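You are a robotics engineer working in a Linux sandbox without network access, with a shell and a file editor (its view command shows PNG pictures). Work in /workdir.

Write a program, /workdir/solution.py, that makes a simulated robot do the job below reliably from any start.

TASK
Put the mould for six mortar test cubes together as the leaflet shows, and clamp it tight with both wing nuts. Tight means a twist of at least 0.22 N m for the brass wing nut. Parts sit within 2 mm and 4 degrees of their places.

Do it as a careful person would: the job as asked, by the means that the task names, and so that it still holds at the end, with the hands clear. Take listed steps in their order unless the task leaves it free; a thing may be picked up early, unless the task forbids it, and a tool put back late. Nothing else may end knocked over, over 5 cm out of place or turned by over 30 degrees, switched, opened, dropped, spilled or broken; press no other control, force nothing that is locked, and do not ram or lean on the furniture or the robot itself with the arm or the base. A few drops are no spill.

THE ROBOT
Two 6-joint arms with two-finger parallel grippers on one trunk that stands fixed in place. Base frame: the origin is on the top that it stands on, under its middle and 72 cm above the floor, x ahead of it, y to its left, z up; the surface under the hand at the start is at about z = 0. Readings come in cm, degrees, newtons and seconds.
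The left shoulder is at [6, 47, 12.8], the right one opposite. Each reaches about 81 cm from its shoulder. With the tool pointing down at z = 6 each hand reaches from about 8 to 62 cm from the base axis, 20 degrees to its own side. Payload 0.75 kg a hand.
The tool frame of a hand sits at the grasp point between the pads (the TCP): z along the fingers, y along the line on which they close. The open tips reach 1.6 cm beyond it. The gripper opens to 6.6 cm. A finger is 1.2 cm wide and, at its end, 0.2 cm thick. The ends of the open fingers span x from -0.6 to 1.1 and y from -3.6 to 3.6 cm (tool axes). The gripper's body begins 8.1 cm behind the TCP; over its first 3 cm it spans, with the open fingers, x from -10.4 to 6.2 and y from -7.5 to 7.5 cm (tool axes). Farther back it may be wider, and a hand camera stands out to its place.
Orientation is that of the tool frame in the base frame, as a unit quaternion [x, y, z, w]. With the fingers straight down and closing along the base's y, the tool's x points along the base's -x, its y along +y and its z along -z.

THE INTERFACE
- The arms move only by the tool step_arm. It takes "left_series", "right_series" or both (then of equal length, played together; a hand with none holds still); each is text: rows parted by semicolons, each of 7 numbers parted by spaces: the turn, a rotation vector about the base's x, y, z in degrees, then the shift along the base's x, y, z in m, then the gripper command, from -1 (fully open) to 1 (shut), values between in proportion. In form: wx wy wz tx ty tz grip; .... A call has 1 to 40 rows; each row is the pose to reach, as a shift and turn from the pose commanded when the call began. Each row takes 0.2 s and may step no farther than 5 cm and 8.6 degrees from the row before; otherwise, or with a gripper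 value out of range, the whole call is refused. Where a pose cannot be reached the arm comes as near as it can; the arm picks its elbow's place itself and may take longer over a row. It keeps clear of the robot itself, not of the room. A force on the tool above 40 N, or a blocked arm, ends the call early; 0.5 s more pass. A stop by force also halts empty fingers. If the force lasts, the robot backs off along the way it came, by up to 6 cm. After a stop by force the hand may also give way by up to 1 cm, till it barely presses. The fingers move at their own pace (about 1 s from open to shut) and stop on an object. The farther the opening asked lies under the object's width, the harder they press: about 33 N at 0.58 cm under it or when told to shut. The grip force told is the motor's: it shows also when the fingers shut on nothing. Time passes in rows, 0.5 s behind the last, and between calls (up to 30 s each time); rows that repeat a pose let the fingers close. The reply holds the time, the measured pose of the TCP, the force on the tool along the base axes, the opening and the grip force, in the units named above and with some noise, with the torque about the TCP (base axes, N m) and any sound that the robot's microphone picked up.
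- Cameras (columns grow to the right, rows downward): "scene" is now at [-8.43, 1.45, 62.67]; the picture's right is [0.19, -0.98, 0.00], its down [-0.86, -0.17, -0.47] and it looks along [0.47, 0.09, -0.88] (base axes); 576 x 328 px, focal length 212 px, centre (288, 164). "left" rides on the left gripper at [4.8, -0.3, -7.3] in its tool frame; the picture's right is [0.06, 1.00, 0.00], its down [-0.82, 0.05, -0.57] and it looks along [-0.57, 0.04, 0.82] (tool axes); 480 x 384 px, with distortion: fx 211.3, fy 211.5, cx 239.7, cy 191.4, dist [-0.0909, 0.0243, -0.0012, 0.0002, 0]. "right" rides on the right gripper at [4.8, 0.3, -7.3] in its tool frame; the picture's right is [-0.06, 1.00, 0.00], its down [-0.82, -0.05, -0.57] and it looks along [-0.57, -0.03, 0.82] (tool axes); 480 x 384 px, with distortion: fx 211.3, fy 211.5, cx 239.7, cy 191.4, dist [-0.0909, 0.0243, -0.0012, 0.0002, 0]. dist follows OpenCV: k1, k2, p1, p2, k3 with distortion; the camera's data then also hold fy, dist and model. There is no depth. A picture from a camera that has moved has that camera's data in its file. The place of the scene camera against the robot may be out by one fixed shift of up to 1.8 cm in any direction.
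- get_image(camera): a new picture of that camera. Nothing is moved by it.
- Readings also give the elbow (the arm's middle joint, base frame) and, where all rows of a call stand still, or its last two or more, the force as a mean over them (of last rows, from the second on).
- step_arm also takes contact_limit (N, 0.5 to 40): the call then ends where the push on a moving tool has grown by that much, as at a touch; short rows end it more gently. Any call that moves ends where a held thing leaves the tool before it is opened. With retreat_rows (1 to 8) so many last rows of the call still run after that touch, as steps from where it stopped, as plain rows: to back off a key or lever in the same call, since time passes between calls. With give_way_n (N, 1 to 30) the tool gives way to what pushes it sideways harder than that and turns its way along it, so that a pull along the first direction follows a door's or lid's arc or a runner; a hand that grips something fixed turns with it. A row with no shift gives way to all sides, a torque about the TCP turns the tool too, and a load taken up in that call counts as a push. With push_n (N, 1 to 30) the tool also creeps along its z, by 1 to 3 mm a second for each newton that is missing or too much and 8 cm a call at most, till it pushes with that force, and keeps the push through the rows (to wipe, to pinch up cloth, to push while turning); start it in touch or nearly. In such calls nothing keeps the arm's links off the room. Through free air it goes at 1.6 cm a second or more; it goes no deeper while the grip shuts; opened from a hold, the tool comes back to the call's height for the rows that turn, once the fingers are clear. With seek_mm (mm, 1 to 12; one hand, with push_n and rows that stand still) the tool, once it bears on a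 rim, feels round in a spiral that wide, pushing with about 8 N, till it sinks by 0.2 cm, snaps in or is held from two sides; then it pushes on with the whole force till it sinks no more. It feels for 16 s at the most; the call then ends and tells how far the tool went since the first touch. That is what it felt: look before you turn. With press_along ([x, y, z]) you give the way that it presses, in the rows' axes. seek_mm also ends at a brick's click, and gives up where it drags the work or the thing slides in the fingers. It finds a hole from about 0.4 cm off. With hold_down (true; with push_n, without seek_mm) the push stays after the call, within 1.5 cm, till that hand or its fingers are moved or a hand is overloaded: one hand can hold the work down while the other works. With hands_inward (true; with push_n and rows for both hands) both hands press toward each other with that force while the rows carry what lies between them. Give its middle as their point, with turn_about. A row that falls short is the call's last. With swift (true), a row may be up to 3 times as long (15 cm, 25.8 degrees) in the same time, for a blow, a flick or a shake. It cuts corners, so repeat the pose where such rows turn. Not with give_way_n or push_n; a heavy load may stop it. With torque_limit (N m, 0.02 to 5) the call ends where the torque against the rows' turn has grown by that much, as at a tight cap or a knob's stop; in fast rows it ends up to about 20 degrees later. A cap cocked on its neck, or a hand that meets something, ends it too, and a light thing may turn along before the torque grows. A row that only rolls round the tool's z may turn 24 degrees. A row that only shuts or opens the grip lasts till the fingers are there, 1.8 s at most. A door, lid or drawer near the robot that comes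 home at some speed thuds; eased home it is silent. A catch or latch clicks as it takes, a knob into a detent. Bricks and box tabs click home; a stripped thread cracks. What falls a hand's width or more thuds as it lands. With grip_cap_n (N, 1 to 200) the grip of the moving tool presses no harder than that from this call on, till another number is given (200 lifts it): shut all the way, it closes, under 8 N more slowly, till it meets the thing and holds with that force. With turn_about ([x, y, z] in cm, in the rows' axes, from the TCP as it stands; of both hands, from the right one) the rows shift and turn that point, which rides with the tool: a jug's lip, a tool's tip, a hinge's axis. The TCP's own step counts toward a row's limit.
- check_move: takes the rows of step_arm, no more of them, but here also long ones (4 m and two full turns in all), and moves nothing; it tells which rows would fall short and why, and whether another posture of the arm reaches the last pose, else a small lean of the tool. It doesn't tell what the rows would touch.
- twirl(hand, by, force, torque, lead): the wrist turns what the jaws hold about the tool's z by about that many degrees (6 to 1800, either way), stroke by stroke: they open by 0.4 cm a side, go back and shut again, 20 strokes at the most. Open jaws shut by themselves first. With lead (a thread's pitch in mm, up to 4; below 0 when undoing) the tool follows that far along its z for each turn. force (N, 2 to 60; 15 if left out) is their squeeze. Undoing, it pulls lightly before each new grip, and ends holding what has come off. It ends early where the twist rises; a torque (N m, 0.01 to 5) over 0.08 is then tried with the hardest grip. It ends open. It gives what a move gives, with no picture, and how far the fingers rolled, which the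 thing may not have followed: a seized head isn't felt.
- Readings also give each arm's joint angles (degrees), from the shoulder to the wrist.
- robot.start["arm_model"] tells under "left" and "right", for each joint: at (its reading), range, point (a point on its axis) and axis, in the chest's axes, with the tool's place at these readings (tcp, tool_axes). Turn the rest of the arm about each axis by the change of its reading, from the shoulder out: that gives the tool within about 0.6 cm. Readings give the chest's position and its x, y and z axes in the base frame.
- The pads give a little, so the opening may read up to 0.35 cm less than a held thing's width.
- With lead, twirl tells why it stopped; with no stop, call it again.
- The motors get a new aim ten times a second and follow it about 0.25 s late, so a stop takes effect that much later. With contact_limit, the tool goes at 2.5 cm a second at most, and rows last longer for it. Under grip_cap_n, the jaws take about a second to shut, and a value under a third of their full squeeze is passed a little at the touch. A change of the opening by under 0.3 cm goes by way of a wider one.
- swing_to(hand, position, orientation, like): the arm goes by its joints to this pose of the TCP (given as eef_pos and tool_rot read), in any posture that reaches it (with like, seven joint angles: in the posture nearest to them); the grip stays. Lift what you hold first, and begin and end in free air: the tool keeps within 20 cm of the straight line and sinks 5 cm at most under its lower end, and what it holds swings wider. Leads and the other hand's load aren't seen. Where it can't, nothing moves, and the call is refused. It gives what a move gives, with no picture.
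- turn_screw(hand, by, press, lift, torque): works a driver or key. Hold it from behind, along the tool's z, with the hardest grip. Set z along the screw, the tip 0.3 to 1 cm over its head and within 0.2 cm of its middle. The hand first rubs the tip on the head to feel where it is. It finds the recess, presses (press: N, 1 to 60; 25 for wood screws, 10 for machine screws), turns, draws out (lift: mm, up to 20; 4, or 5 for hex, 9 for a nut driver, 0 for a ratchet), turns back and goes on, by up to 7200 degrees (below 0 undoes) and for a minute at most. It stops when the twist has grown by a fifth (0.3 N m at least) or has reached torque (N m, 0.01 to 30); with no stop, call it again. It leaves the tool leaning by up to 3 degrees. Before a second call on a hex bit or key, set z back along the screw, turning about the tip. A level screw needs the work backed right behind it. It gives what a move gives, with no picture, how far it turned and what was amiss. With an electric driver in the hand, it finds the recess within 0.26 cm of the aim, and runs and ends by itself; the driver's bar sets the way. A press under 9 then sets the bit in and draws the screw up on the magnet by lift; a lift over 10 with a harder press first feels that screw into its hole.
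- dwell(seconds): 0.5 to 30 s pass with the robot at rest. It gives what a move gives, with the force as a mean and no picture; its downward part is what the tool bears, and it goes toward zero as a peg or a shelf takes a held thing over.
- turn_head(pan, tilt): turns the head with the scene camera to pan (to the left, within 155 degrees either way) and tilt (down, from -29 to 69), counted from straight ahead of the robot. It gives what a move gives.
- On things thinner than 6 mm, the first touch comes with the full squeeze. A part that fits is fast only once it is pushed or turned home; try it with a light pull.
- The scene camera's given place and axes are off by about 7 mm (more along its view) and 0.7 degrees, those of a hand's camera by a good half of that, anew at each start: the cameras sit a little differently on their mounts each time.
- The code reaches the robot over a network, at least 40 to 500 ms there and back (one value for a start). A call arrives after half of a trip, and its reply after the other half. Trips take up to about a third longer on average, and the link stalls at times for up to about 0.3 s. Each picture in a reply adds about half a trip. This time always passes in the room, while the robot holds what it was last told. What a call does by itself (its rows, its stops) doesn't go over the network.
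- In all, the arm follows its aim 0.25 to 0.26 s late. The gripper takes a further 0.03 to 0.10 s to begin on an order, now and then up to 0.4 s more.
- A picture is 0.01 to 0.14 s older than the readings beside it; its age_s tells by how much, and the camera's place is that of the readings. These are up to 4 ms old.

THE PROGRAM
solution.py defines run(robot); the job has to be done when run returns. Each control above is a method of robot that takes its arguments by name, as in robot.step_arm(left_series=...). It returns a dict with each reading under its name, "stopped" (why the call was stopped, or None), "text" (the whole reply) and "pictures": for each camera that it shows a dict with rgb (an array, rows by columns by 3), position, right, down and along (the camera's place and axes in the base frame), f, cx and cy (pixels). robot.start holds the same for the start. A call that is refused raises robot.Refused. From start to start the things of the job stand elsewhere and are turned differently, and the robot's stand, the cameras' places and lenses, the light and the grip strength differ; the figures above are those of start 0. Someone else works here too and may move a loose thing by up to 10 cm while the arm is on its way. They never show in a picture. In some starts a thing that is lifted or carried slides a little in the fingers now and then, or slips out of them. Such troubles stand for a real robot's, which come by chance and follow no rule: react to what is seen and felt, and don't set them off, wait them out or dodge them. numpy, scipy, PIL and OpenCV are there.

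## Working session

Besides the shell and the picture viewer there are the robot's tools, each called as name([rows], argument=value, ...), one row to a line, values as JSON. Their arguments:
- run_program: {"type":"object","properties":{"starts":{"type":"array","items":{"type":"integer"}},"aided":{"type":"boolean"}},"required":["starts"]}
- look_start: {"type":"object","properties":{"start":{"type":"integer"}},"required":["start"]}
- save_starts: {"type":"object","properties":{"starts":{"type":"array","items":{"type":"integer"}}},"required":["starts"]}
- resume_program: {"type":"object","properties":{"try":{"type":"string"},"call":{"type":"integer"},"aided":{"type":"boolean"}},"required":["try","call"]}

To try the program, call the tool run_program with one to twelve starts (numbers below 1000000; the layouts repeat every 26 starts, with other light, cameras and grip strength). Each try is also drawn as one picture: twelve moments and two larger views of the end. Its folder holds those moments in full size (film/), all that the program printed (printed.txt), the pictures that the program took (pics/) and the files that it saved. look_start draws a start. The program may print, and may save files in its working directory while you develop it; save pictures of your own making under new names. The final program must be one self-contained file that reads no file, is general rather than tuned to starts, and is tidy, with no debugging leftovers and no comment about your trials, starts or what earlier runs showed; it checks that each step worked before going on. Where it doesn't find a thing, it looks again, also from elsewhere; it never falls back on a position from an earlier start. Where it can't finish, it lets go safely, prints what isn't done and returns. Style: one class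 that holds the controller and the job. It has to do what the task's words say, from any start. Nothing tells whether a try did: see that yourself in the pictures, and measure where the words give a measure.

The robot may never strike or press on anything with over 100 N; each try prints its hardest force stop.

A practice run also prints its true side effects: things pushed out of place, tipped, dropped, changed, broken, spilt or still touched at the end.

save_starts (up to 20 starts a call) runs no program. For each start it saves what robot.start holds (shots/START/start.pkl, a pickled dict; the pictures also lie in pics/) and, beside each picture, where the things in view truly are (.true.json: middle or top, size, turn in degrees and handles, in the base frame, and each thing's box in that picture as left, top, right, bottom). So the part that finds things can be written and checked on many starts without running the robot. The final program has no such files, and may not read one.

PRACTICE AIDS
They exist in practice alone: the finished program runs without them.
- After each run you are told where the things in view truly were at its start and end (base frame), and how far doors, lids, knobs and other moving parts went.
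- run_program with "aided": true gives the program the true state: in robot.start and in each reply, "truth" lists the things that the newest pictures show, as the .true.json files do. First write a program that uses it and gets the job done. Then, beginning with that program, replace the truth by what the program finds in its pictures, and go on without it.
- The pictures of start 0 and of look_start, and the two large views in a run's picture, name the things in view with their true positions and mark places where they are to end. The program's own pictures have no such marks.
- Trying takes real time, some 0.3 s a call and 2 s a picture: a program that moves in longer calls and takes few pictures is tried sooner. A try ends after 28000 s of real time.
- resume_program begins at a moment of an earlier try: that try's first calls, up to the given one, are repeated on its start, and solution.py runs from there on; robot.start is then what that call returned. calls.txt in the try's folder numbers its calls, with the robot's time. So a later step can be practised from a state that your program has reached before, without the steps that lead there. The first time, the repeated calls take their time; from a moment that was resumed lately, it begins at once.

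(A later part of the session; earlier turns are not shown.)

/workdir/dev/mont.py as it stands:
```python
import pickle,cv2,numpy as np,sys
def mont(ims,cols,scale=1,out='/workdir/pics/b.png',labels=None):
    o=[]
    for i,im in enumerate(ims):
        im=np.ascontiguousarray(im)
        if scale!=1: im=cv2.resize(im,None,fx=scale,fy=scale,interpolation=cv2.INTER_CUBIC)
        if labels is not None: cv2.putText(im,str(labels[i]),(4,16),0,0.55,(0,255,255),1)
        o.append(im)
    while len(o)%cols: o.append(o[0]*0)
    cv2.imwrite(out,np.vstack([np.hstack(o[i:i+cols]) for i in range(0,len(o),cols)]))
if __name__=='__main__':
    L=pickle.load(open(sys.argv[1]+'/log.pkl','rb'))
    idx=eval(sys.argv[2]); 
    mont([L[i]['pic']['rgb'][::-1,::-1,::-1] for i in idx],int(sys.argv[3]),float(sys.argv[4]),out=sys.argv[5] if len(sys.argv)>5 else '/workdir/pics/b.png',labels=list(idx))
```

run_program(starts=[21,5,8], aided=true)

```text
start 21: the program ran to its end; ended at 207 s after 175 calls; force stops 0; side effects: none; picture: runs/006_start21/film.png
truly, at the start (base frame, cm): mould base middle [30.1, -1.1, 4.1], turned -91.0 degrees; outer mould wall middle [29.6, 29.9, 2.5], turned -88.0 degrees; outer mould wall middle [41.7, 28.6, 2.5], turned -86.0 degrees; middle mould wall middle [36.9, 26.7, 2.5], turned -87.0 degrees; mould partition middle [24.2, -18.7, 2.9], turned -90.0 degrees; mould partition middle [24.2, -22.9, 2.9], turned -90.0 degrees; mould partition middle [24.2, -27.1, 2.9], turned -90.0 degrees; mould partition middle [24.2, -31.3, 2.9], turned -90.0 degrees; mould partition middle [32.8, -18.7, 2.9], turned -90.0 degrees; mould partition middle [32.8, -22.9, 2.9], turned -90.0 degrees; mould partition middle [32.8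, -27.1, 2.9], turned -90.0 degrees; mould partition middle [32.8, -31.3, 2.9], turned -90.0 degrees; mould yoke middle [29.6, -38.3, 0.9], turned -89.0 degrees; mould yoke middle [36.0, -45.0, 0.9], turned -109.0 degrees; brass wing nut middle [14.1, 8.3, 1.2], turned -108.0 degrees; brass wing nut middle [14.0, 22.2, 1.2], turned -60.0 degrees
truly, at the end (base frame, cm): mould base middle [30.1, -1.1, 4.1], turned -91.0 degrees; outer mould wall middle [29.6, 29.9, 2.5], turned -88.0 degrees; outer mould wall middle [41.7, 28.6, 2.5], turned -86.0 degrees; middle mould wall middle [36.9, 26.7, 2.5], turned -87.0 degrees; mould partition middle [24.2, -18.7, 2.9], turned -90.0 degrees; mould partition middle [24.2, -22.9, 2.9], turned -90.0 degrees; mould partition middle [24.2, -27.1, 2.9], turned -90.0 degrees; mould partition middle [24.2, -31.3, 2.9], turned -90.0 degrees; mould partition middle [32.8, -18.7, 2.9], turned -90.0 degrees; mould partition middle [32.8, -22.9, 2.9], turned -90.0 degrees; mould partition middle [32.8, -27.1, 2.9], turned -90.0 degrees; mould partition middle [32.8, -31.3, 2.9], turned -90.0 degrees; mould yoke middle [29.6, -38.3, 0.9], turned -89.0 degrees; mould yoke middle [36.0, -45.0, 0.9], turned -109.0 degrees; brass wing nut middle [14.1, 8.3, 1.2], turned -108.0 degrees; brass wing nut middle [14.0, 22.2, 1.2], turned -60.0 degrees
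5  0.3] F [6.0, 11.8, -1.2] T [0.21, -0.28, -0.11] op 6.6 0.1 None
t157.6 right cmd [31.67 -1.77 13.39] err [-0.27 -0.5  -0.33] [0.2 0.5 0.1] F [-8.8, -18.1, -4.5] T [0.31, -0.09, 0.0] op 6.6 0.1 None
t159.9 right cmd [32.79 -6.72 12.92] err [-0.1   0.   -1.64] [-1.2  2.  -0.1] F [11.5, 17.2, -1.9] T [0.22, -0.29, -0.04] op 6.6 0.2 None
t164.3 right cmd [ 28. -25.  22.] err [ 0.06  0.18 -0.37] [-0.2  0.3  0.5] F [9.0, 9.8, 4.7] T [0.04, 0.05, 0.04] op 6.6 0.0 None
t 183.3804349899292
t168.5 left cmd [30. 14. 20.] err [-0.31  0.33  0.7 ] [ 0.1  1.5 -0.7] F [-9.9, 5.3, -2.2] T [0.05, -0.24, 0.16] op 6.61 0.0 None
t171.2 right cmd [30. -5. 18.] err [-0.17 -0.34 -0.19] [ 0.1 -0.3  0.2] F [-9.7, -19.3, -7.1] T [0.35, -0.07, 0.03] op 6.6 0.0 None
t174.0 right cmd [30. -5. 18.] err [-0.29 -0.24 -0.13] [ 0.   0.5 -0.1] F [-4.9, -7.5, -1.6] T [-0.19, 0.05, -0.03] op 6.6 0.0 None
t176.7 right cmd [30. -5. 18.] err [-0.24 -0.21 -0.1 ] [ 0.   1.1 -0.2] F [-11.3, -18.7, -7.3] T [0.3, -0.08, 0.0] op 6.6 0.2 None
t179.4 right cmd [30. -5. 18.] err [-0.18 -0.27 -0.2 ] [-0.9  1.4 -0.2] F [-11.1, -19.4, -8.6] T [0.32, -0.09, -0.07] op 1.72 0.2 None
t185.1 right cmd [ 30. -10.  22.] err [-0.16 -0.16 -0.89] [-1.   0.2  0.7] F [-2.3, -8.1, -7.8] T [0.28, 0.0, 0.19] op 1.72 0.1 None
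t188.0 right cmd [ 30. -10.  22.] err [-0.15 -0.16 -0.88] [-1.   0.2  0.7] F [-1.4, -0.8, 0.6] T [-0.01, 0.0, -0.03] op 6.58 0.1 None
t190.4 right cmd [ 30. -10.  22.] err [-0.15 -0.16 -0.89] [-1.   0.2  0.7] F [1.2, 0.8, 0.4] T [0.03, -0.03, 0.02] op 5.99 0.0 None
t192.7 right cmd [ 30. -10.  22.] err [-0.15 -0.16 -0.89] [-1.   0.2  0.7] F [-0.2, -0.3, -0.5] T [0.0, 0.0, -0.01] op 5.3 0.2 None
t195.0 right cmd [ 30. -10.  22.] err [-0.15 -0.17 -0.9 ] [-1.1  0.2  0.5] F [0.6, 1.6, 0.2] T [0.04, 0.0, 0.01] op 4.3 0.0 None
t197.3 right cmd [ 30. -10.  22.] err [-0.14 -0.17 -0.88] [-1.   0.2  0.7] F [-1.5, -2.4, -2.7] T [0.23, -0.07, 0.1] op 3.29 0.0 None
t199.7 right cmd [ 30. -10.  22.] err [-0.15 -0.17 -0.89] [-1.1  0.2  0.5] F [0.8, -0.3, 0.2] T [0.01, -0.03, 0.03] op 2.28 0.1 None
t202.0 right cmd [ 30. -10.  22.] err [-0.14 -0.17 -0.89] [-1.1  0.2  0.5] F [-0.7, -0.8, -0.1] T [-0.03, 0.0, -0.02] op 1.27 0.0 None
t204.3 right cmd [ 30. -10.  22.] err [-0.15 -0.18 -0.9 ] [-1.1  0.2  0.5] F [-0.1, 0.5, 1.0] T [0.04, 0.01, 0.02] op 0.55 0.0 None
t206.7 right cmd [ 30. -10.  22.] err [-0.14 -0.17 -0.88] [-1.1  0.2  0.5] F [-0.8, -3.5, -3.3] T [0.18, -0.09, 0.09] op 0.02 23.7 None
t 231.81334829330444

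start 5: the program ran to its end; ended at 226 s after 175 calls; force stops 0; side effects: none; picture: runs/006_start5/film.png
truly, at the start (base frame, cm): mould base middle [30.4, 0.2, 4.1], turned -103.0 degrees; outer mould wall middle [25.8, 29.6, 2.5], turned -93.0 degrees; outer mould wall middle [32.7, 29.2, 2.5], turned -89.0 degrees; middle mould wall middle [44.8, 27.6, 2.5], turned -60.0 degrees; mould partition middle [24.2, -18.7, 2.9], turned -90.0 degrees; mould partition middle [24.2, -22.9, 2.9], turned -90.0 degrees; mould partition middle [24.2, -27.1, 2.9], turned -90.0 degrees; mould partition middle [24.2, -31.3, 2.9], turned -90.0 degrees; mould partition middle [32.8, -18.7, 2.9], turned -90.0 degrees; mould partition middle [32.8, -22.9, 2.9], turned -90.0 degrees; mould partition middle [32.8, -27.1, 2.9], turned -90.0 degrees; mould partition middle [32.8, -31.3, 2.9], turned -90.0 degrees; mould yoke middle [28.0, -38.1, 0.9], turned -84.0 degrees; mould yoke middle [24.7, -45.7, 0.9], turned -113.0 degrees; brass wing nut middle [15.5, 17.0, 1.2], turned -118.0 degrees; brass wing nut middle [10.3, 21.4, 1.2], turned -99.0 degrees
truly, at the end (base frame, cm): mould base middle [30.4, 0.2, 4.1], turned -103.0 degrees; outer mould wall middle [25.8, 29.6, 2.5], turned -93.0 degrees; outer mould wall middle [32.7, 29.2, 2.5], turned -89.0 degrees; middle mould wall middle [44.8, 27.6, 2.5], turned -60.0 degrees; mould partition middle [24.2, -18.7, 2.9], turned -90.0 degrees; mould partition middle [24.2, -22.9, 2.9], turned -90.0 degrees; mould partition middle [24.2, -27.1, 2.9], turned -90.0 degrees; mould partition middle [24.2, -31.3, 2.9], turned -90.0 degrees; mould partition middle [32.8, -18.7, 2.9], turned -90.0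 degrees; mould partition middle [32.8, -22.9, 2.9], turned -90.0 degrees; mould partition middle [32.8, -27.1, 2.9], turned -90.0 degrees; mould partition middle [32.8, -31.3, 2.9], turned -90.0 degrees; mould yoke middle [28.0, -38.1, 0.9], turned -84.0 degrees; mould yoke middle [24.7, -45.7, 0.9], turned -113.0 degrees; brass wing nut middle [15.5, 17.0, 1.2], turned -118.0 degrees; brass wing nut middle [10.3, 21.4, 1.2], turned -99.0 degrees
3.7, -1.4] T [0.24, -0.23, -0.09] op 6.57 0.1 None
t172.8 right cmd [31.97 -0.47 13.39] err [ 0.08 -0.35 -0.04] [0.1 0.2 0.1] F [-7.9, -17.3, -4.5] T [0.34, -0.14, 0.03] op 6.57 0.1 None
t175.4 right cmd [33.09 -5.42 12.92] err [-0.    0.18 -1.45] [-0.9  1.6  0. ] F [11.0, 17.4, -0.4] T [0.34, -0.14, -0.08] op 6.57 0.0 None
t179.9 right cmd [ 28. -25.  22.] err [ 0.04  0.22 -0.18] [-0.5  0.   0.5] F [8.4, 10.6, 4.1] T [0.27, -0.15, 0.04] op 6.57 0.1 None
t 197.64384365081787
t184.3 left cmd [30. 14. 20.] err [-0.27  0.27  0.61] [-0.1  1.1 -0.8] F [-10.3, 5.8, -4.2] T [-0.01, -0.29, 0.24] op 6.61 0.0 None
t187.0 right cmd [30. -5. 18.] err [ 0.05 -0.28  0.14] [-0.1 -0.7  0.2] F [-8.8, -17.2, -6.1] T [0.38, -0.12, 0.06] op 6.57 0.1 None
t190.0 right cmd [30. -5. 18.] err [-0.17  0.05  0.04] [ 0.4  0.  -0.3] F [0.0, 0.8, 2.3] T [-0.29, 0.25, -0.02] op 6.57 0.1 None
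t192.9 right cmd [30. -5. 18.] err [-0.17  0.03  0.01] [ 0.2  0.8 -0.3] F [-2.5, -2.5, 0.7] T [-0.09, 0.07, -0.05] op 6.57 0.0 None
t195.9 right cmd [30. -5. 18.] err [-0.13 -0.06  0.09] [-0.3  1.5  0.1] F [-7.0, -9.5, -3.6] T [0.2, -0.23, -0.02] op 1.67 0.0 None
t202.0 right cmd [ 30. -10.  22.] err [-0.03 -0.03 -0.33] [-1.1 -0.5  0.1] F [-1.9, -7.2, -4.7] T [0.23, -0.08, 0.13] op 1.67 0.0 None
t204.8 right cmd [ 30. -10.  22.] err [-0.08  0.02 -0.3 ] [-0.9 -0.3  0.1] F [-3.1, -5.2, -4.5] T [0.04, -0.1, 0.05] op 6.6 0.1 None
t207.3 right cmd [ 30. -10.  22.] err [-0.03  0.01 -0.23] [-1.  -0.4  0.1] F [-0.3, -1.8, -2.1] T [-0.19, -0.03, -0.07] op 5.87 0.0 None
t209.9 right cmd [ 30. -10.  22.] err [-0.04  0.03 -0.21] [-0.8 -0.4  0. ] F [0.5, -1.1, -1.7] T [-0.12, -0.04, 0.01] op 5.31 0.0 None
t212.4 right cmd [ 30. -10.  22.] err [-0.07  0.   -0.17] [-0.9 -0.4 -0. ] F [-1.2, -5.3, -3.7] T [0.27, -0.1, 0.16] op 4.31 0.0 None
t215.0 right cmd [ 30. -10.  22.] err [-0.09  0.08 -0.16] [-0.6 -0.4  0.2] F [0.1, -2.9, -2.5] T [0.3, -0.11, 0.18] op 3.3 0.1 None
t217.5 right cmd [ 30. -10.  22.] err [-0.09  0.09 -0.13] [-0.6 -0.4  0.2] F [-1.6, -4.1, -3.8] T [0.24, -0.07, 0.15] op 2.31 0.1 None
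t220.1 right cmd [ 30. -10.  22.] err [-0.09  0.09 -0.11] [-0.6 -0.4  0.2] F [0.1, -3.7, -2.2] T [0.26, -0.11, 0.19] op 1.32 0.0 None
t222.7 right cmd [ 30. -10.  22.] err [-0.07  0.11 -0.08] [-0.6 -0.4  0.2] F [-2.3, -4.0, -3.2] T [0.25, -0.11, 0.11] op 0.59 0.0 None
t225.2 right cmd [ 30. -10.  22.] err [-0.08  0.1  -0.09] [-0.7 -0.4  0. ] F [2.1, 5.3, 2.3] T [-0.01, 0.02, 0.0] op 0.0 18.5 None
t 250.8705916404724

start 8: the program ran to its end; ended at 189 s after 175 calls; force stops 0; side effects: none; picture: runs/006_start8/film.png
truly, at the start (base frame, cm): mould base middle [26.8, 4.1, 4.1], turned -96.0 degrees; outer mould wall middle [22.8, 34.9, 2.5], turned -92.0 degrees; outer mould wall middle [27.1, 34.9, 2.5], turned -95.0 degrees; middle mould wall middle [34.3, 31.9, 2.5], turned -104.0 degrees; mould partition middle [19.2, -13.7, 2.9], turned -90.0 degrees; mould partition middle [19.2, -17.9, 2.9], turned -90.0 degrees; mould partition middle [19.2, -22.1, 2.9], turned -90.0 degrees; mould partition middle [19.2, -26.3, 2.9], turned -90.0 degrees; mould partition middle [27.8, -13.7, 2.9], turned -90.0 degrees; mould partition middle [27.8, -17.9, 2.9], turned -90.0 degrees; mould partition middle [27.8, -22.1, 2.9], turned -90.0 degrees; mould partition middle [27.8, -26.3, 2.9], turned -90.0 degrees; mould yoke middle [29.0, -32.2, 0.9], turned -89.0 degrees; mould yoke middle [24.0, -38.4, 0.9], turned -99.0 degrees; brass wing nut middle [13.6, 16.5, 1.2], turned -67.0 degrees; brass wing nut middle [7.2, 27.2, 1.2], turned -87.0 degrees
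truly, at the end (base frame, cm): mould base middle [26.8, 4.1, 4.1], turned -96.0 degrees; outer mould wall middle [22.8, 34.9, 2.5], turned -92.0 degrees; outer mould wall middle [27.1, 34.9, 2.5], turned -95.0 degrees; middle mould wall middle [34.3, 31.9, 2.5], turned -104.0 degrees; mould partition middle [19.2, -13.7, 2.9], turned -90.0 degrees; mould partition middle [19.2, -17.9, 2.9], turned -90.0 degrees; mould partition middle [19.2, -22.1, 2.9], turned -90.0 degrees; mould partition middle [19.2, -26.3, 2.9], turned -90.0 degrees; mould partition middle [27.8, -13.7, 2.9], turned -90.0 degrees; mould partition middle [27.8, -17.9, 2.9], turned -90.0 degrees; mould partition middle [27.8, -22.1, 2.9], turned -90.0 degrees; mould partition middle [27.8, -26.3, 2.9], turned -90.0 degrees; mould yoke middle [29.0, -32.2, 0.9], turned -89.0 degrees; mould yoke middle [24.0, -38.4, 0.9], turned -99.0 degrees; brass wing nut middle [13.6, 16.5, 1.2], turned -67.0 degrees; brass wing nut middle [7.2, 27.2, 1.2], turned -87.0 degrees
  0.5] F [5.1, 13.9, -1.2] T [0.31, -0.27, -0.06] op 6.59 0.0 None
t143.4 right cmd [28.37  3.43 13.39] err [-0.29 -0.12  0.02] [0.3 0.7 0.5] F [-8.9, -20.5, -5.0] T [0.4, -0.1, 0.03] op 6.59 0.1 None
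t145.5 right cmd [29.49 -1.52 12.92] err [-0.13  0.06 -1.55] [-1.3  1.9  0.1] F [9.2, 20.2, -0.7] T [0.23, -0.3, -0.01] op 6.59 0.1 None
t149.6 right cmd [ 28. -25.  22.] err [ 0.01  0.37 -0.04] [0.1 0.1 0.6] F [8.2, 10.5, 3.8] T [0.36, -0.22, 0.05] op 6.59 0.1 None
t 177.91897988319397
t153.8 left cmd [30. 14. 20.] err [-0.35  0.41  0.22] [-0.2  1.1 -0.5] F [-9.8, 3.6, -2.7] T [0.01, -0.3, 0.25] op 6.61 0.1 None
t156.3 right cmd [30. -5. 18.] err [-0.08 -0.24  0.36] [ 0.3 -0.3  0.2] F [-9.2, -17.9, -8.2] T [0.39, -0.13, 0.02] op 6.59 0.1 None
t158.8 right cmd [30. -5. 18.] err [-0.14 -0.12  0.2 ] [ 0.3  0.4 -0.2] F [-4.7, -5.0, 0.8] T [-0.37, 0.1, -0.04] op 6.59 0.1 None
t161.4 right cmd [30. -5. 18.] err [-0.1  -0.15  0.25] [-0.1  1.2 -0.1] F [-2.9, -3.4, 0.8] T [-0.25, 0.14, -0.03] op 6.59 0.0 None
t163.9 right cmd [30. -5. 18.] err [ 0.03 -0.16  0.22] [-0.9  1.7 -0.2] F [-4.4, -7.2, -1.5] T [-0.23, 0.06, -0.04] op 1.64 0.0 None
t169.4 right cmd [ 30. -10.  22.] err [ 0.08 -0.11 -0.12] [-0.5  0.1  0.6] F [-1.5, -7.8, -5.7] T [0.35, 0.03, 0.19] op 1.64 0.0 None
t171.8 right cmd [ 30. -10.  22.] err [ 0.12 -0.09 -0.06] [-0.3 -0.1  0.2] F [0.9, 1.3, 0.6] T [-0.18, 0.19, -0.09] op 6.57 0.0 None
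t173.9 right cmd [ 30. -10.  22.] err [ 0.1  -0.07 -0.01] [-0.5 -0.1  0.7] F [-1.7, -8.2, -6.5] T [0.26, -0.21, 0.16] op 5.96 0.1 None
t175.9 right cmd [ 30. -10.  22.] err [ 0.1  -0.07  0.  ] [-0.5 -0.2  0.5] F [0.2, -3.9, -3.3] T [0.27, -0.12, 0.21] op 5.24 0.1 None
t178.1 right cmd [ 30. -10.  22.] err [ 0.08 -0.09  0.09] [-0.6 -0.2  0.3] F [-1.7, -4.6, -3.1] T [0.12, -0.14, 0.09] op 4.25 0.1 None
t180.2 right cmd [ 30. -10.  22.] err [ 0.06 -0.07  0.09] [-0.5 -0.1  0.4] F [-0.1, 0.4, 0.7] T [-0.35, -0.02, -0.16] op 3.28 0.1 None
t182.3 right cmd [ 30. -10.  22.] err [ 0.05 -0.07  0.11] [-0.4 -0.1  0.2] F [-2.2, -7.7, -4.8] T [0.28, -0.12, 0.18] op 2.25 0.0 None
t184.4 right cmd [ 30. -10.  22.] err [0.09 0.03 0.16] [-0.2 -0.4  0.4] F [2.6, 2.6, 1.6] T [0.13, 0.08, 0.05] op 1.35 0.1 None
t186.5 right cmd [ 30. -10.  22.] err [0.08 0.03 0.15] [-0.2 -0.4  0.4] F [-0.9, -0.1, 0.1] T [0.05, -0.07, 0.08] op 0.7 0.1 None
t188.6 right cmd [ 30. -10.  22.] err [0.08 0.03 0.15] [-0.2 -0.4  0.4] F [-0.1, -1.0, 0.0] T [-0.01, -0.06, 0.04] op 0.03 17.8 None
t 223.05246591567993
```

```bash
cd /workdir; ls runs; grep '^t ' runs/006*/printed.txt; ls -l --time-style=full-iso runs/006*/start.pkl runs/006*/log.pkl
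```

```text
003_start0
004_start21
005_start21
005_start26
006_start21
006_start5
006_start8
runs/006_start21/printed.txt:t 93.44102358818054
runs/006_start21/printed.txt:t 183.3804349899292
runs/006_start21/printed.txt:t 231.81334829330444
runs/006_start5/printed.txt:t 100.7505578994751
runs/006_start5/printed.txt:t 197.64384365081787
runs/006_start5/printed.txt:t 250.8705916404724
runs/006_start8/printed.txt:t 90.08467435836792
runs/006_start8/printed.txt:t 177.91897988319397
runs/006_start8/printed.txt:t 223.05246591567993
-rw-r--r-- 1 agent agent 33493694 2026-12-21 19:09:01.741571148 +0000 runs/006_start21/log.pkl
-rw-r--r-- 1 agent agent  1679789 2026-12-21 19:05:09.933563159 +0000 runs/006_start21/start.pkl
-rw-r--r-- 1 agent agent 33493694 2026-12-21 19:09:20.253571786 +0000 runs/006_start5/log.pkl
-rw-r--r-- 1 agent agent  1679787 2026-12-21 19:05:09.385563140 +0000 runs/006_start5/start.pkl
-rw-r--r-- 1 agent agent 33493694 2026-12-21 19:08:52.153570818 +0000 runs/006_start8/log.pkl
-rw-r--r-- 1 agent agent  1679785 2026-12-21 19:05:09.103546467 +0000 runs/006_start8/start.pkl
```

```bash
cd /workdir; df -h . | tail -1; cat > dev/kin.py <<'EOF'
import numpy as np
from scipy.spatial.transform import Rotation as R
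def T_(Rm,p):
    T=np.eye(4);T[:3,:3]=Rm;T[:3,3]=p;return T
def rotm(w):
    a=np.linalg.norm(w)
    if a<1e-12: return np.eye(3)
    k=w/a;K=np.array([[0,-k[2],k[1]],[k[2],0,-k[0]],[-k[1],k[0],0]])
    return np.eye(3)+np.sin(a)*K+(1-np.cos(a))*K@K
class Arm:
    def __init__(s,start,h):
        m=start['arm_model'][h]; idx=[0,1,3,4,5,6]
        s.at=np.radians(m['at'])[idx]; s.pt=np.array(m['point'])[idx]+[0,0,12.8]; s.ax=np.array(m['axis'])[idx]; s.ax/=np.linalg.norm(s.ax,axis=1)[:,None]
        s.T=T_(R.from_matrix(np.array(m['tool_axes']).T).as_matrix(),np.array(m['tcp'])+[0,0,12.8])
    def fk(s,q):
        A=np.eye(4);P=[];X=[]
        for i in range(6):
            P.append(A[:3,:3]@s.pt[i]+A[:3,3]);X.append(A[:3,:3]@s.ax[i])
            Rm=rotm(s.ax[i]*(q[i]-s.at[i]));A=A@T_(Rm,s.pt[i]-Rm@s.pt[i])
        T=A@s.T;P=np.array(P);X=np.array(X)
        return T,np.vstack([np.cross(X,T[:3,3]-P).T,X.T]),P,X
    def ik(s,T,q):
        q=q.copy()
        for _ in range(30):
            A,J,_,_=s.fk(q); e=np.r_[T[:3,3]-A[:3,3],R.from_matrix(T[:3,:3]@A[:3,:3].T).as_rotvec()]
            q+=np.linalg.solve(J,e)
            if np.abs(e).max()<1e-6:break
        return q
def readT(r,h): return T_(R.from_quat(r[h+'_tool_rot']).as_matrix(),r[h+'_eef_pos'])
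def readq(r,h): return np.radians(r[h+'_joint angles'])[[0,1,3,4,5,6]]
EOF
python3 - <<'EOF'
import sys;sys.path.insert(0,'dev')
from kin import *
import pickle,cv2
np.set_printoptions(precision=2,suppress=True,linewidth=200,floatmode='fixed')
run='runs/006_start21'
L=pickle.load(open(run+'/log.pkl','rb'));st=pickle.load(open(run+'/start.pkl','rb'))
A={h:Arm(st,h) for h in('left','right')}
for l in L:
    if l['cam'] is None and l['tag'] in('arrive','dwell','step0','step2'):
        h=l['hand'];a=A[h];r=l['read'];q=readq(r,h);Tm=readT(r,h)
        qm=a.ik(Tm,q);qc=a.ik(T_(R.from_quat(l['cmd'][1]).as_matrix(),l['cmd'][0]),q)
        J=a.fk(qm)[1].copy();J[:3]/=100
        tau=J.T@np.r_[r[h+'_contact_force'],r[h+'_wrist_torque']]
        print(l['tag'],l['cmd'][0],Tm[:3,3]-l['cmd'][0],'q',np.degrees(qm),'c-m',np.degrees(qc-qm),'tau',tau.round(1)[:3])
print(np.degrees(q-qm))
EOF
```

```text
/dev/vda        252G  1.7G   80G   2% /
arrive [30.10  1.90 12.00] [ 0.04  0.27 -0.83] q [ 59.18  27.75  73.15   6.70  72.95 -31.99] c-m [ 0.75 -1.52  0.99 -1.45 -1.88  0.55] tau [-0.50 -1.10 -5.10]
dwell [30.10  1.90 12.00] [ 0.00  0.28 -0.81] q [ 59.21  27.68  73.22   6.69  72.94 -31.96] c-m [ 0.72 -1.45  0.91 -1.44 -1.87  0.52] tau [-0.50 -0.50 -4.30]
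dwell [30.10  1.90 12.00] [ 0.00  0.27 -0.78] q [ 59.23  27.61  73.29   6.67  72.83 -31.94] c-m [ 0.70 -1.37  0.85 -1.41 -1.76  0.50] tau [-0.10  0.10 -3.20]
step0 [30.20  1.90 12.00] [-0.10  0.27 -0.76] q [ 59.23  27.61  73.25   6.67  72.88 -32.10] c-m [ 0.60 -1.27  0.71 -1.41 -1.74  0.56] tau [-0.40  0.70 -2.00]
step0 [30.30  1.90 12.00] [-0.20  0.28 -0.75] q [ 59.22  27.59  73.27   6.67  72.89 -32.11] c-m [ 0.50 -1.14  0.53 -1.39 -1.67  0.47] tau [-0.30 -0.60 -3.30]
step0 [30.40  1.90 12.00] [-0.22  0.34 -0.73] q [ 59.10  27.56  73.28   6.69  72.92 -32.23] c-m [ 0.52 -1.01  0.34 -1.39 -1.63  0.49] tau [0.30 1.60 0.90]
step0 [30.50  1.90 12.00] [-0.31  0.33 -0.71] q [ 59.10  27.58  73.21   6.68  72.97 -32.23] c-m [ 0.42 -0.92  0.24 -1.38 -1.60  0.39] tau [0.30 1.80 0.90]
step0 [30.70  1.90 12.00] [-0.29  0.38 -0.62] q [ 58.87  27.53  73.12   6.65  72.91 -32.44] c-m [ 0.45 -0.66 -0.02 -1.32 -1.38  0.41] tau [0.50 2.30 3.30]
step0 [30.90  1.90 12.00] [-0.29  0.33 -0.37] q [ 58.69  27.49  72.74   6.71  72.99 -32.69] c-m [ 0.43 -0.41  0.01 -1.35 -1.31  0.46] tau [0.80 2.30 3.80]
step0 [31.10  1.90 12.00] [-0.29  0.37 -0.25] q [ 58.47  27.51  72.48   6.70  73.14 -32.88] c-m [ 0.44 -0.21 -0.08 -1.31 -1.31  0.46] tau [0.50 2.90 4.60]
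step0 [31.30  1.90 12.00] [-0.30  0.37 -0.09] q [ 58.30  27.50  72.19   6.66  73.23 -33.02] c-m [ 0.41  0.02 -0.16 -1.25 -1.23  0.40] tau [0.40 2.40 4.80]
step0 [31.10  1.90 12.00] [-0.09  0.37 -0.07] q [ 58.29  27.50  72.15   6.66  73.27 -33.03] c-m [ 0.62 -0.21  0.25 -1.28 -1.43  0.60] tau [-0.40 -0.20 -0.50]
step0 [30.90  1.90 12.00] [-0.00  0.35 -0.11] q [ 58.36  27.50  72.23   6.81  73.28 -33.17] c-m [ 0.76 -0.42  0.52 -1.45 -1.60  0.93] tau [-0.70 -1.40 -3.50]
step0 [30.70  1.90 12.00] [-0.01  0.38 -0.26] q [ 58.56  27.53  72.45   6.74  73.37 -32.87] c-m [ 0.75 -0.66  0.65 -1.41 -1.85  0.83] tau [-0.50 -1.70 -4.20]
step0 [30.50  1.90 12.00] [-0.02  0.34 -0.37] q [ 58.78  27.49  72.72   6.76  73.23 -32.76] c-m [ 0.74 -0.84  0.73 -1.45 -1.86  0.92] tau [-0.40 -1.60 -4.50]
step0 [30.30  1.90 12.00] [-0.02  0.31 -0.51] q [ 59.00  27.46  73.04   6.76  73.02 -32.41] c-m [ 0.73 -1.01  0.75 -1.48 -1.80  0.77] tau [-0.70 -0.50 -4.00]
step0 [30.10  1.90 12.00] [-0.04  0.26 -0.66] q [ 59.24  27.45  73.34   6.77  72.82 -32.20] c-m [ 0.69 -1.21  0.79 -1.52 -1.75  0.76] tau [-0.70 -1.30 -5.00]
step0 [29.90  1.90 12.00] [-0.05  0.30 -0.78] q [ 59.40  27.36  73.70   6.81  72.76 -32.15] c-m [ 0.74 -1.34  0.77 -1.59 -1.84  0.91] tau [-0.40 -0.70 -4.60]
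step0 [29.70  1.90 12.00] [-0.00  0.29 -0.92] q [ 59.54  27.44  73.84   6.86  72.75 -32.03] c-m [ 0.81 -1.61  0.97 -1.66 -1.98  1.00] tau [-0.90 -0.60 -5.10]
step0 [29.50  1.90 12.00] [-0.04  0.33 -1.13] q [ 59.78  27.38  74.32   6.79  72.55 -31.81] c-m [ 0.77 -1.76  0.81 -1.62 -1.92  0.98] tau [-0.60 -0.10 -5.40]
step0 [29.30  1.90 12.00] [-0.06  0.28 -1.14] q [ 60.03  27.25  74.56   6.77  72.42 -31.56] c-m [ 0.73 -1.82  0.90 -1.63 -1.93  0.94] tau [-0.60 -0.20 -5.20]
step0 [29.50  1.90 12.00] [-0.27  0.28 -1.09] q [ 60.04  27.21  74.52   6.76  72.49 -31.54] c-m [ 0.51 -1.59  0.62 -1.60 -1.86  0.71] tau [-0.50  0.70 -3.00]
step0 [29.70  1.90 12.00] [-0.38  0.33 -1.06] q [ 59.95  27.04  74.75   6.71  72.21 -31.48] c-m [ 0.39 -1.22  0.05 -1.51 -1.43  0.45] tau [0.70 2.10 0.80]
step0 [29.90  1.90 12.00] [-0.35  0.37 -0.94] q [ 59.70  27.08  74.46   6.70  72.38 -31.70] c-m [ 0.43 -1.05  0.01 -1.48 -1.45  0.46] tau [0.20 3.00 3.00]
step0 [30.10  1.90 12.00] [-0.30  0.31 -0.66] q [ 59.49  27.00  74.07   6.71  72.39 -31.90] c-m [ 0.44 -0.77  0.06 -1.46 -1.32  0.46] tau [0.70 2.70 2.50]
step2 [30.10  1.90 12.10] [-0.19  0.16 -0.23] q [ 59.45  26.93  73.20   6.73  72.98 -31.93] c-m [ 0.48 -0.73  0.80 -1.48 -1.74  0.50] tau [ 0.20 -1.50 -3.60]
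step2 [30.10  1.90 12.20] [-0.20  0.19 -0.36] q [ 59.45  26.88  73.34   6.72  72.89 -31.86] c-m [ 0.48 -0.72  0.52 -1.48 -1.48  0.45] tau [-0.20  0.60 -0.50]
step2 [30.10  1.90 12.30] [-0.20  0.19 -0.44] q [ 59.45  26.87  73.32   6.72  72.92 -31.86] c-m [ 0.48 -0.75  0.42 -1.49 -1.34  0.46] tau [-0.40  1.10 -0.00]
step2 [30.10  1.90 12.40] [-0.23  0.21 -0.55] q [ 59.41  26.87  73.35   6.87  72.98 -31.93] c-m [ 0.52 -0.78  0.25 -1.64 -1.23  0.55] tau [0.10 1.40 0.30]
step2 [30.10  1.90 12.60] [-0.30  0.34 -0.69] q [ 59.41  26.79  73.32   6.84  73.44 -31.97] c-m [ 0.52 -0.77  0.00 -1.62 -1.35  0.63] tau [0.10 2.90 2.80]
step2 [30.10  1.90 12.80] [-0.31  0.36 -0.77] q [ 59.44  26.80  73.05   6.74  73.84 -31.96] c-m [ 0.49 -0.85 -0.00 -1.53 -1.40  0.65] tau [0.30 2.80 3.10]
step2 [30.10  1.90 13.00] [-0.26  0.36 -0.83] q [ 59.39  26.81  72.78   6.74  74.12 -31.98] c-m [ 0.54 -0.92 -0.01 -1.54 -1.34  0.70] tau [0.30 3.10 2.90]
step2 [30.10  1.90 13.20] [-0.24  0.34 -0.80] q [ 59.38  26.78  72.37   6.72  74.55 -31.93] c-m [ 0.55 -0.96  0.12 -1.53 -1.42  0.69] tau [-0.00  3.20  3.30]
step2 [30.10  1.90 13.00] [-0.23  0.33 -0.55] q [ 59.38  26.80  72.25   6.72  74.65 -31.93] c-m [ 0.56 -0.91  0.52 -1.52 -1.87  0.65] tau [-0.60  0.70 -0.60]
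step2 [30.10  1.90 12.80] [-0.16  0.24 -0.32] q [ 59.35  26.76  72.28   6.76  74.29 -31.90] c-m [ 0.58 -0.81  0.76 -1.55 -1.85  0.59] tau [ 0.30 -0.60 -2.80]
step2 [30.10  1.90 12.60] [-0.14  0.26 -0.30] q [ 59.32  26.81  72.55   6.77  73.98 -31.97] c-m [ 0.61 -0.79  0.77 -1.55 -1.88  0.63] tau [-0.10 -1.50 -4.20]
step2 [30.10  1.90 12.40] [-0.11  0.21 -0.10] q [ 59.30  26.75  72.67   6.83  73.67 -31.94] c-m [ 0.63 -0.66  0.93 -1.60 -1.92  0.57] tau [-0.70 -1.60 -3.40]
step2 [30.10  1.90 12.20] [-0.13  0.24 -0.06] q [ 59.36  26.67  73.10   6.69  73.23 -31.90] c-m [ 0.57 -0.51  0.76 -1.45 -1.82  0.49] tau [ 0.10 -1.60 -3.80]
step2 [30.10  1.90 12.00] [-0.12  0.26 -0.06] q [ 59.30  26.62  73.59   6.80  72.66 -32.04] c-m [ 0.63 -0.39  0.55 -1.55 -1.59  0.60] tau [-0.40 -1.90 -3.90]
step2 [30.10  1.90 11.80] [-0.16  0.28 -0.05] q [ 59.37  26.71  73.80   6.72  72.49 -31.90] c-m [ 0.57 -0.40  0.59 -1.46 -1.75  0.43] tau [ 0.10 -0.70 -1.50]
step2 [30.10  1.90 11.60] [-0.15  0.26  0.07] q [ 59.38  26.71  73.97   6.70  72.21 -31.90] c-m [ 0.55 -0.32  0.69 -1.42 -1.82  0.40] tau [-0.00 -1.50 -3.10]
step2 [30.10  1.90 11.40] [-0.17  0.35  0.04] q [ 59.33  26.70  74.42   6.74  71.90 -32.09] c-m [ 0.60 -0.23  0.50 -1.46 -1.84  0.55] tau [ 0.10 -0.80 -1.60]
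step2 [30.10  1.90 11.20] [-0.13  0.27  0.25] q [ 59.32  26.71  74.41   6.81  71.65 -32.13] c-m [ 0.61 -0.15  0.76 -1.51 -1.93  0.56] tau [-0.00 -1.60 -3.10]
step2 [30.10  1.90 11.40] [-0.14  0.28  0.03] q [ 59.32  26.69  74.48   6.81  71.60 -32.13] c-m [ 0.61 -0.22  0.43 -1.53 -1.54  0.60] tau [-0.20 -0.10 -0.10]
step2 [30.10  1.90 11.60] [-0.18  0.37 -0.16] q [ 59.33  26.66  74.49   6.75  71.87 -32.09] c-m [ 0.60 -0.26  0.17 -1.47 -1.47  0.59] tau [0.60 1.70 3.00]
step2 [30.10  1.90 11.80] [-0.19  0.39 -0.34] q [ 59.32  26.68  74.41   6.77  72.04 -32.10] c-m [ 0.61 -0.37 -0.01 -1.51 -1.31  0.63] tau [0.20 2.00 2.10]
step2 [30.10  1.90 12.00] [-0.21  0.36 -0.35] q [ 59.35  26.64  74.11   6.76  72.38 -32.11] c-m [ 0.58 -0.40  0.03 -1.51 -1.31  0.67] tau [0.20 2.80 4.10]
[-0.05  0.06 -0.01  0.04  0.02  0.01]
```

```bash
cd /workdir; python3 - <<'EOF'
import pickle,cv2,numpy as np,sys
sys.path.insert(0,'dev')
from mont import mont
L=[l for l in pickle.load(open('runs/006_start21/log.pkl','rb')) if l['cam']]
H=[l for l in L if l['tag']=='hand'];F=[l for l in L if l['tag']=='finger']
g=lambda im:(255*(im/255.)**0.55).astype(np.uint8)
mont([g(l['pic']['rgb'][::-1,::-1,::-1]) for l in H+[F[0],F[1],F[4],F[6],F[7]]],3,1.25,'pics/a.png')
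EOF
```

```text
(no output)
```

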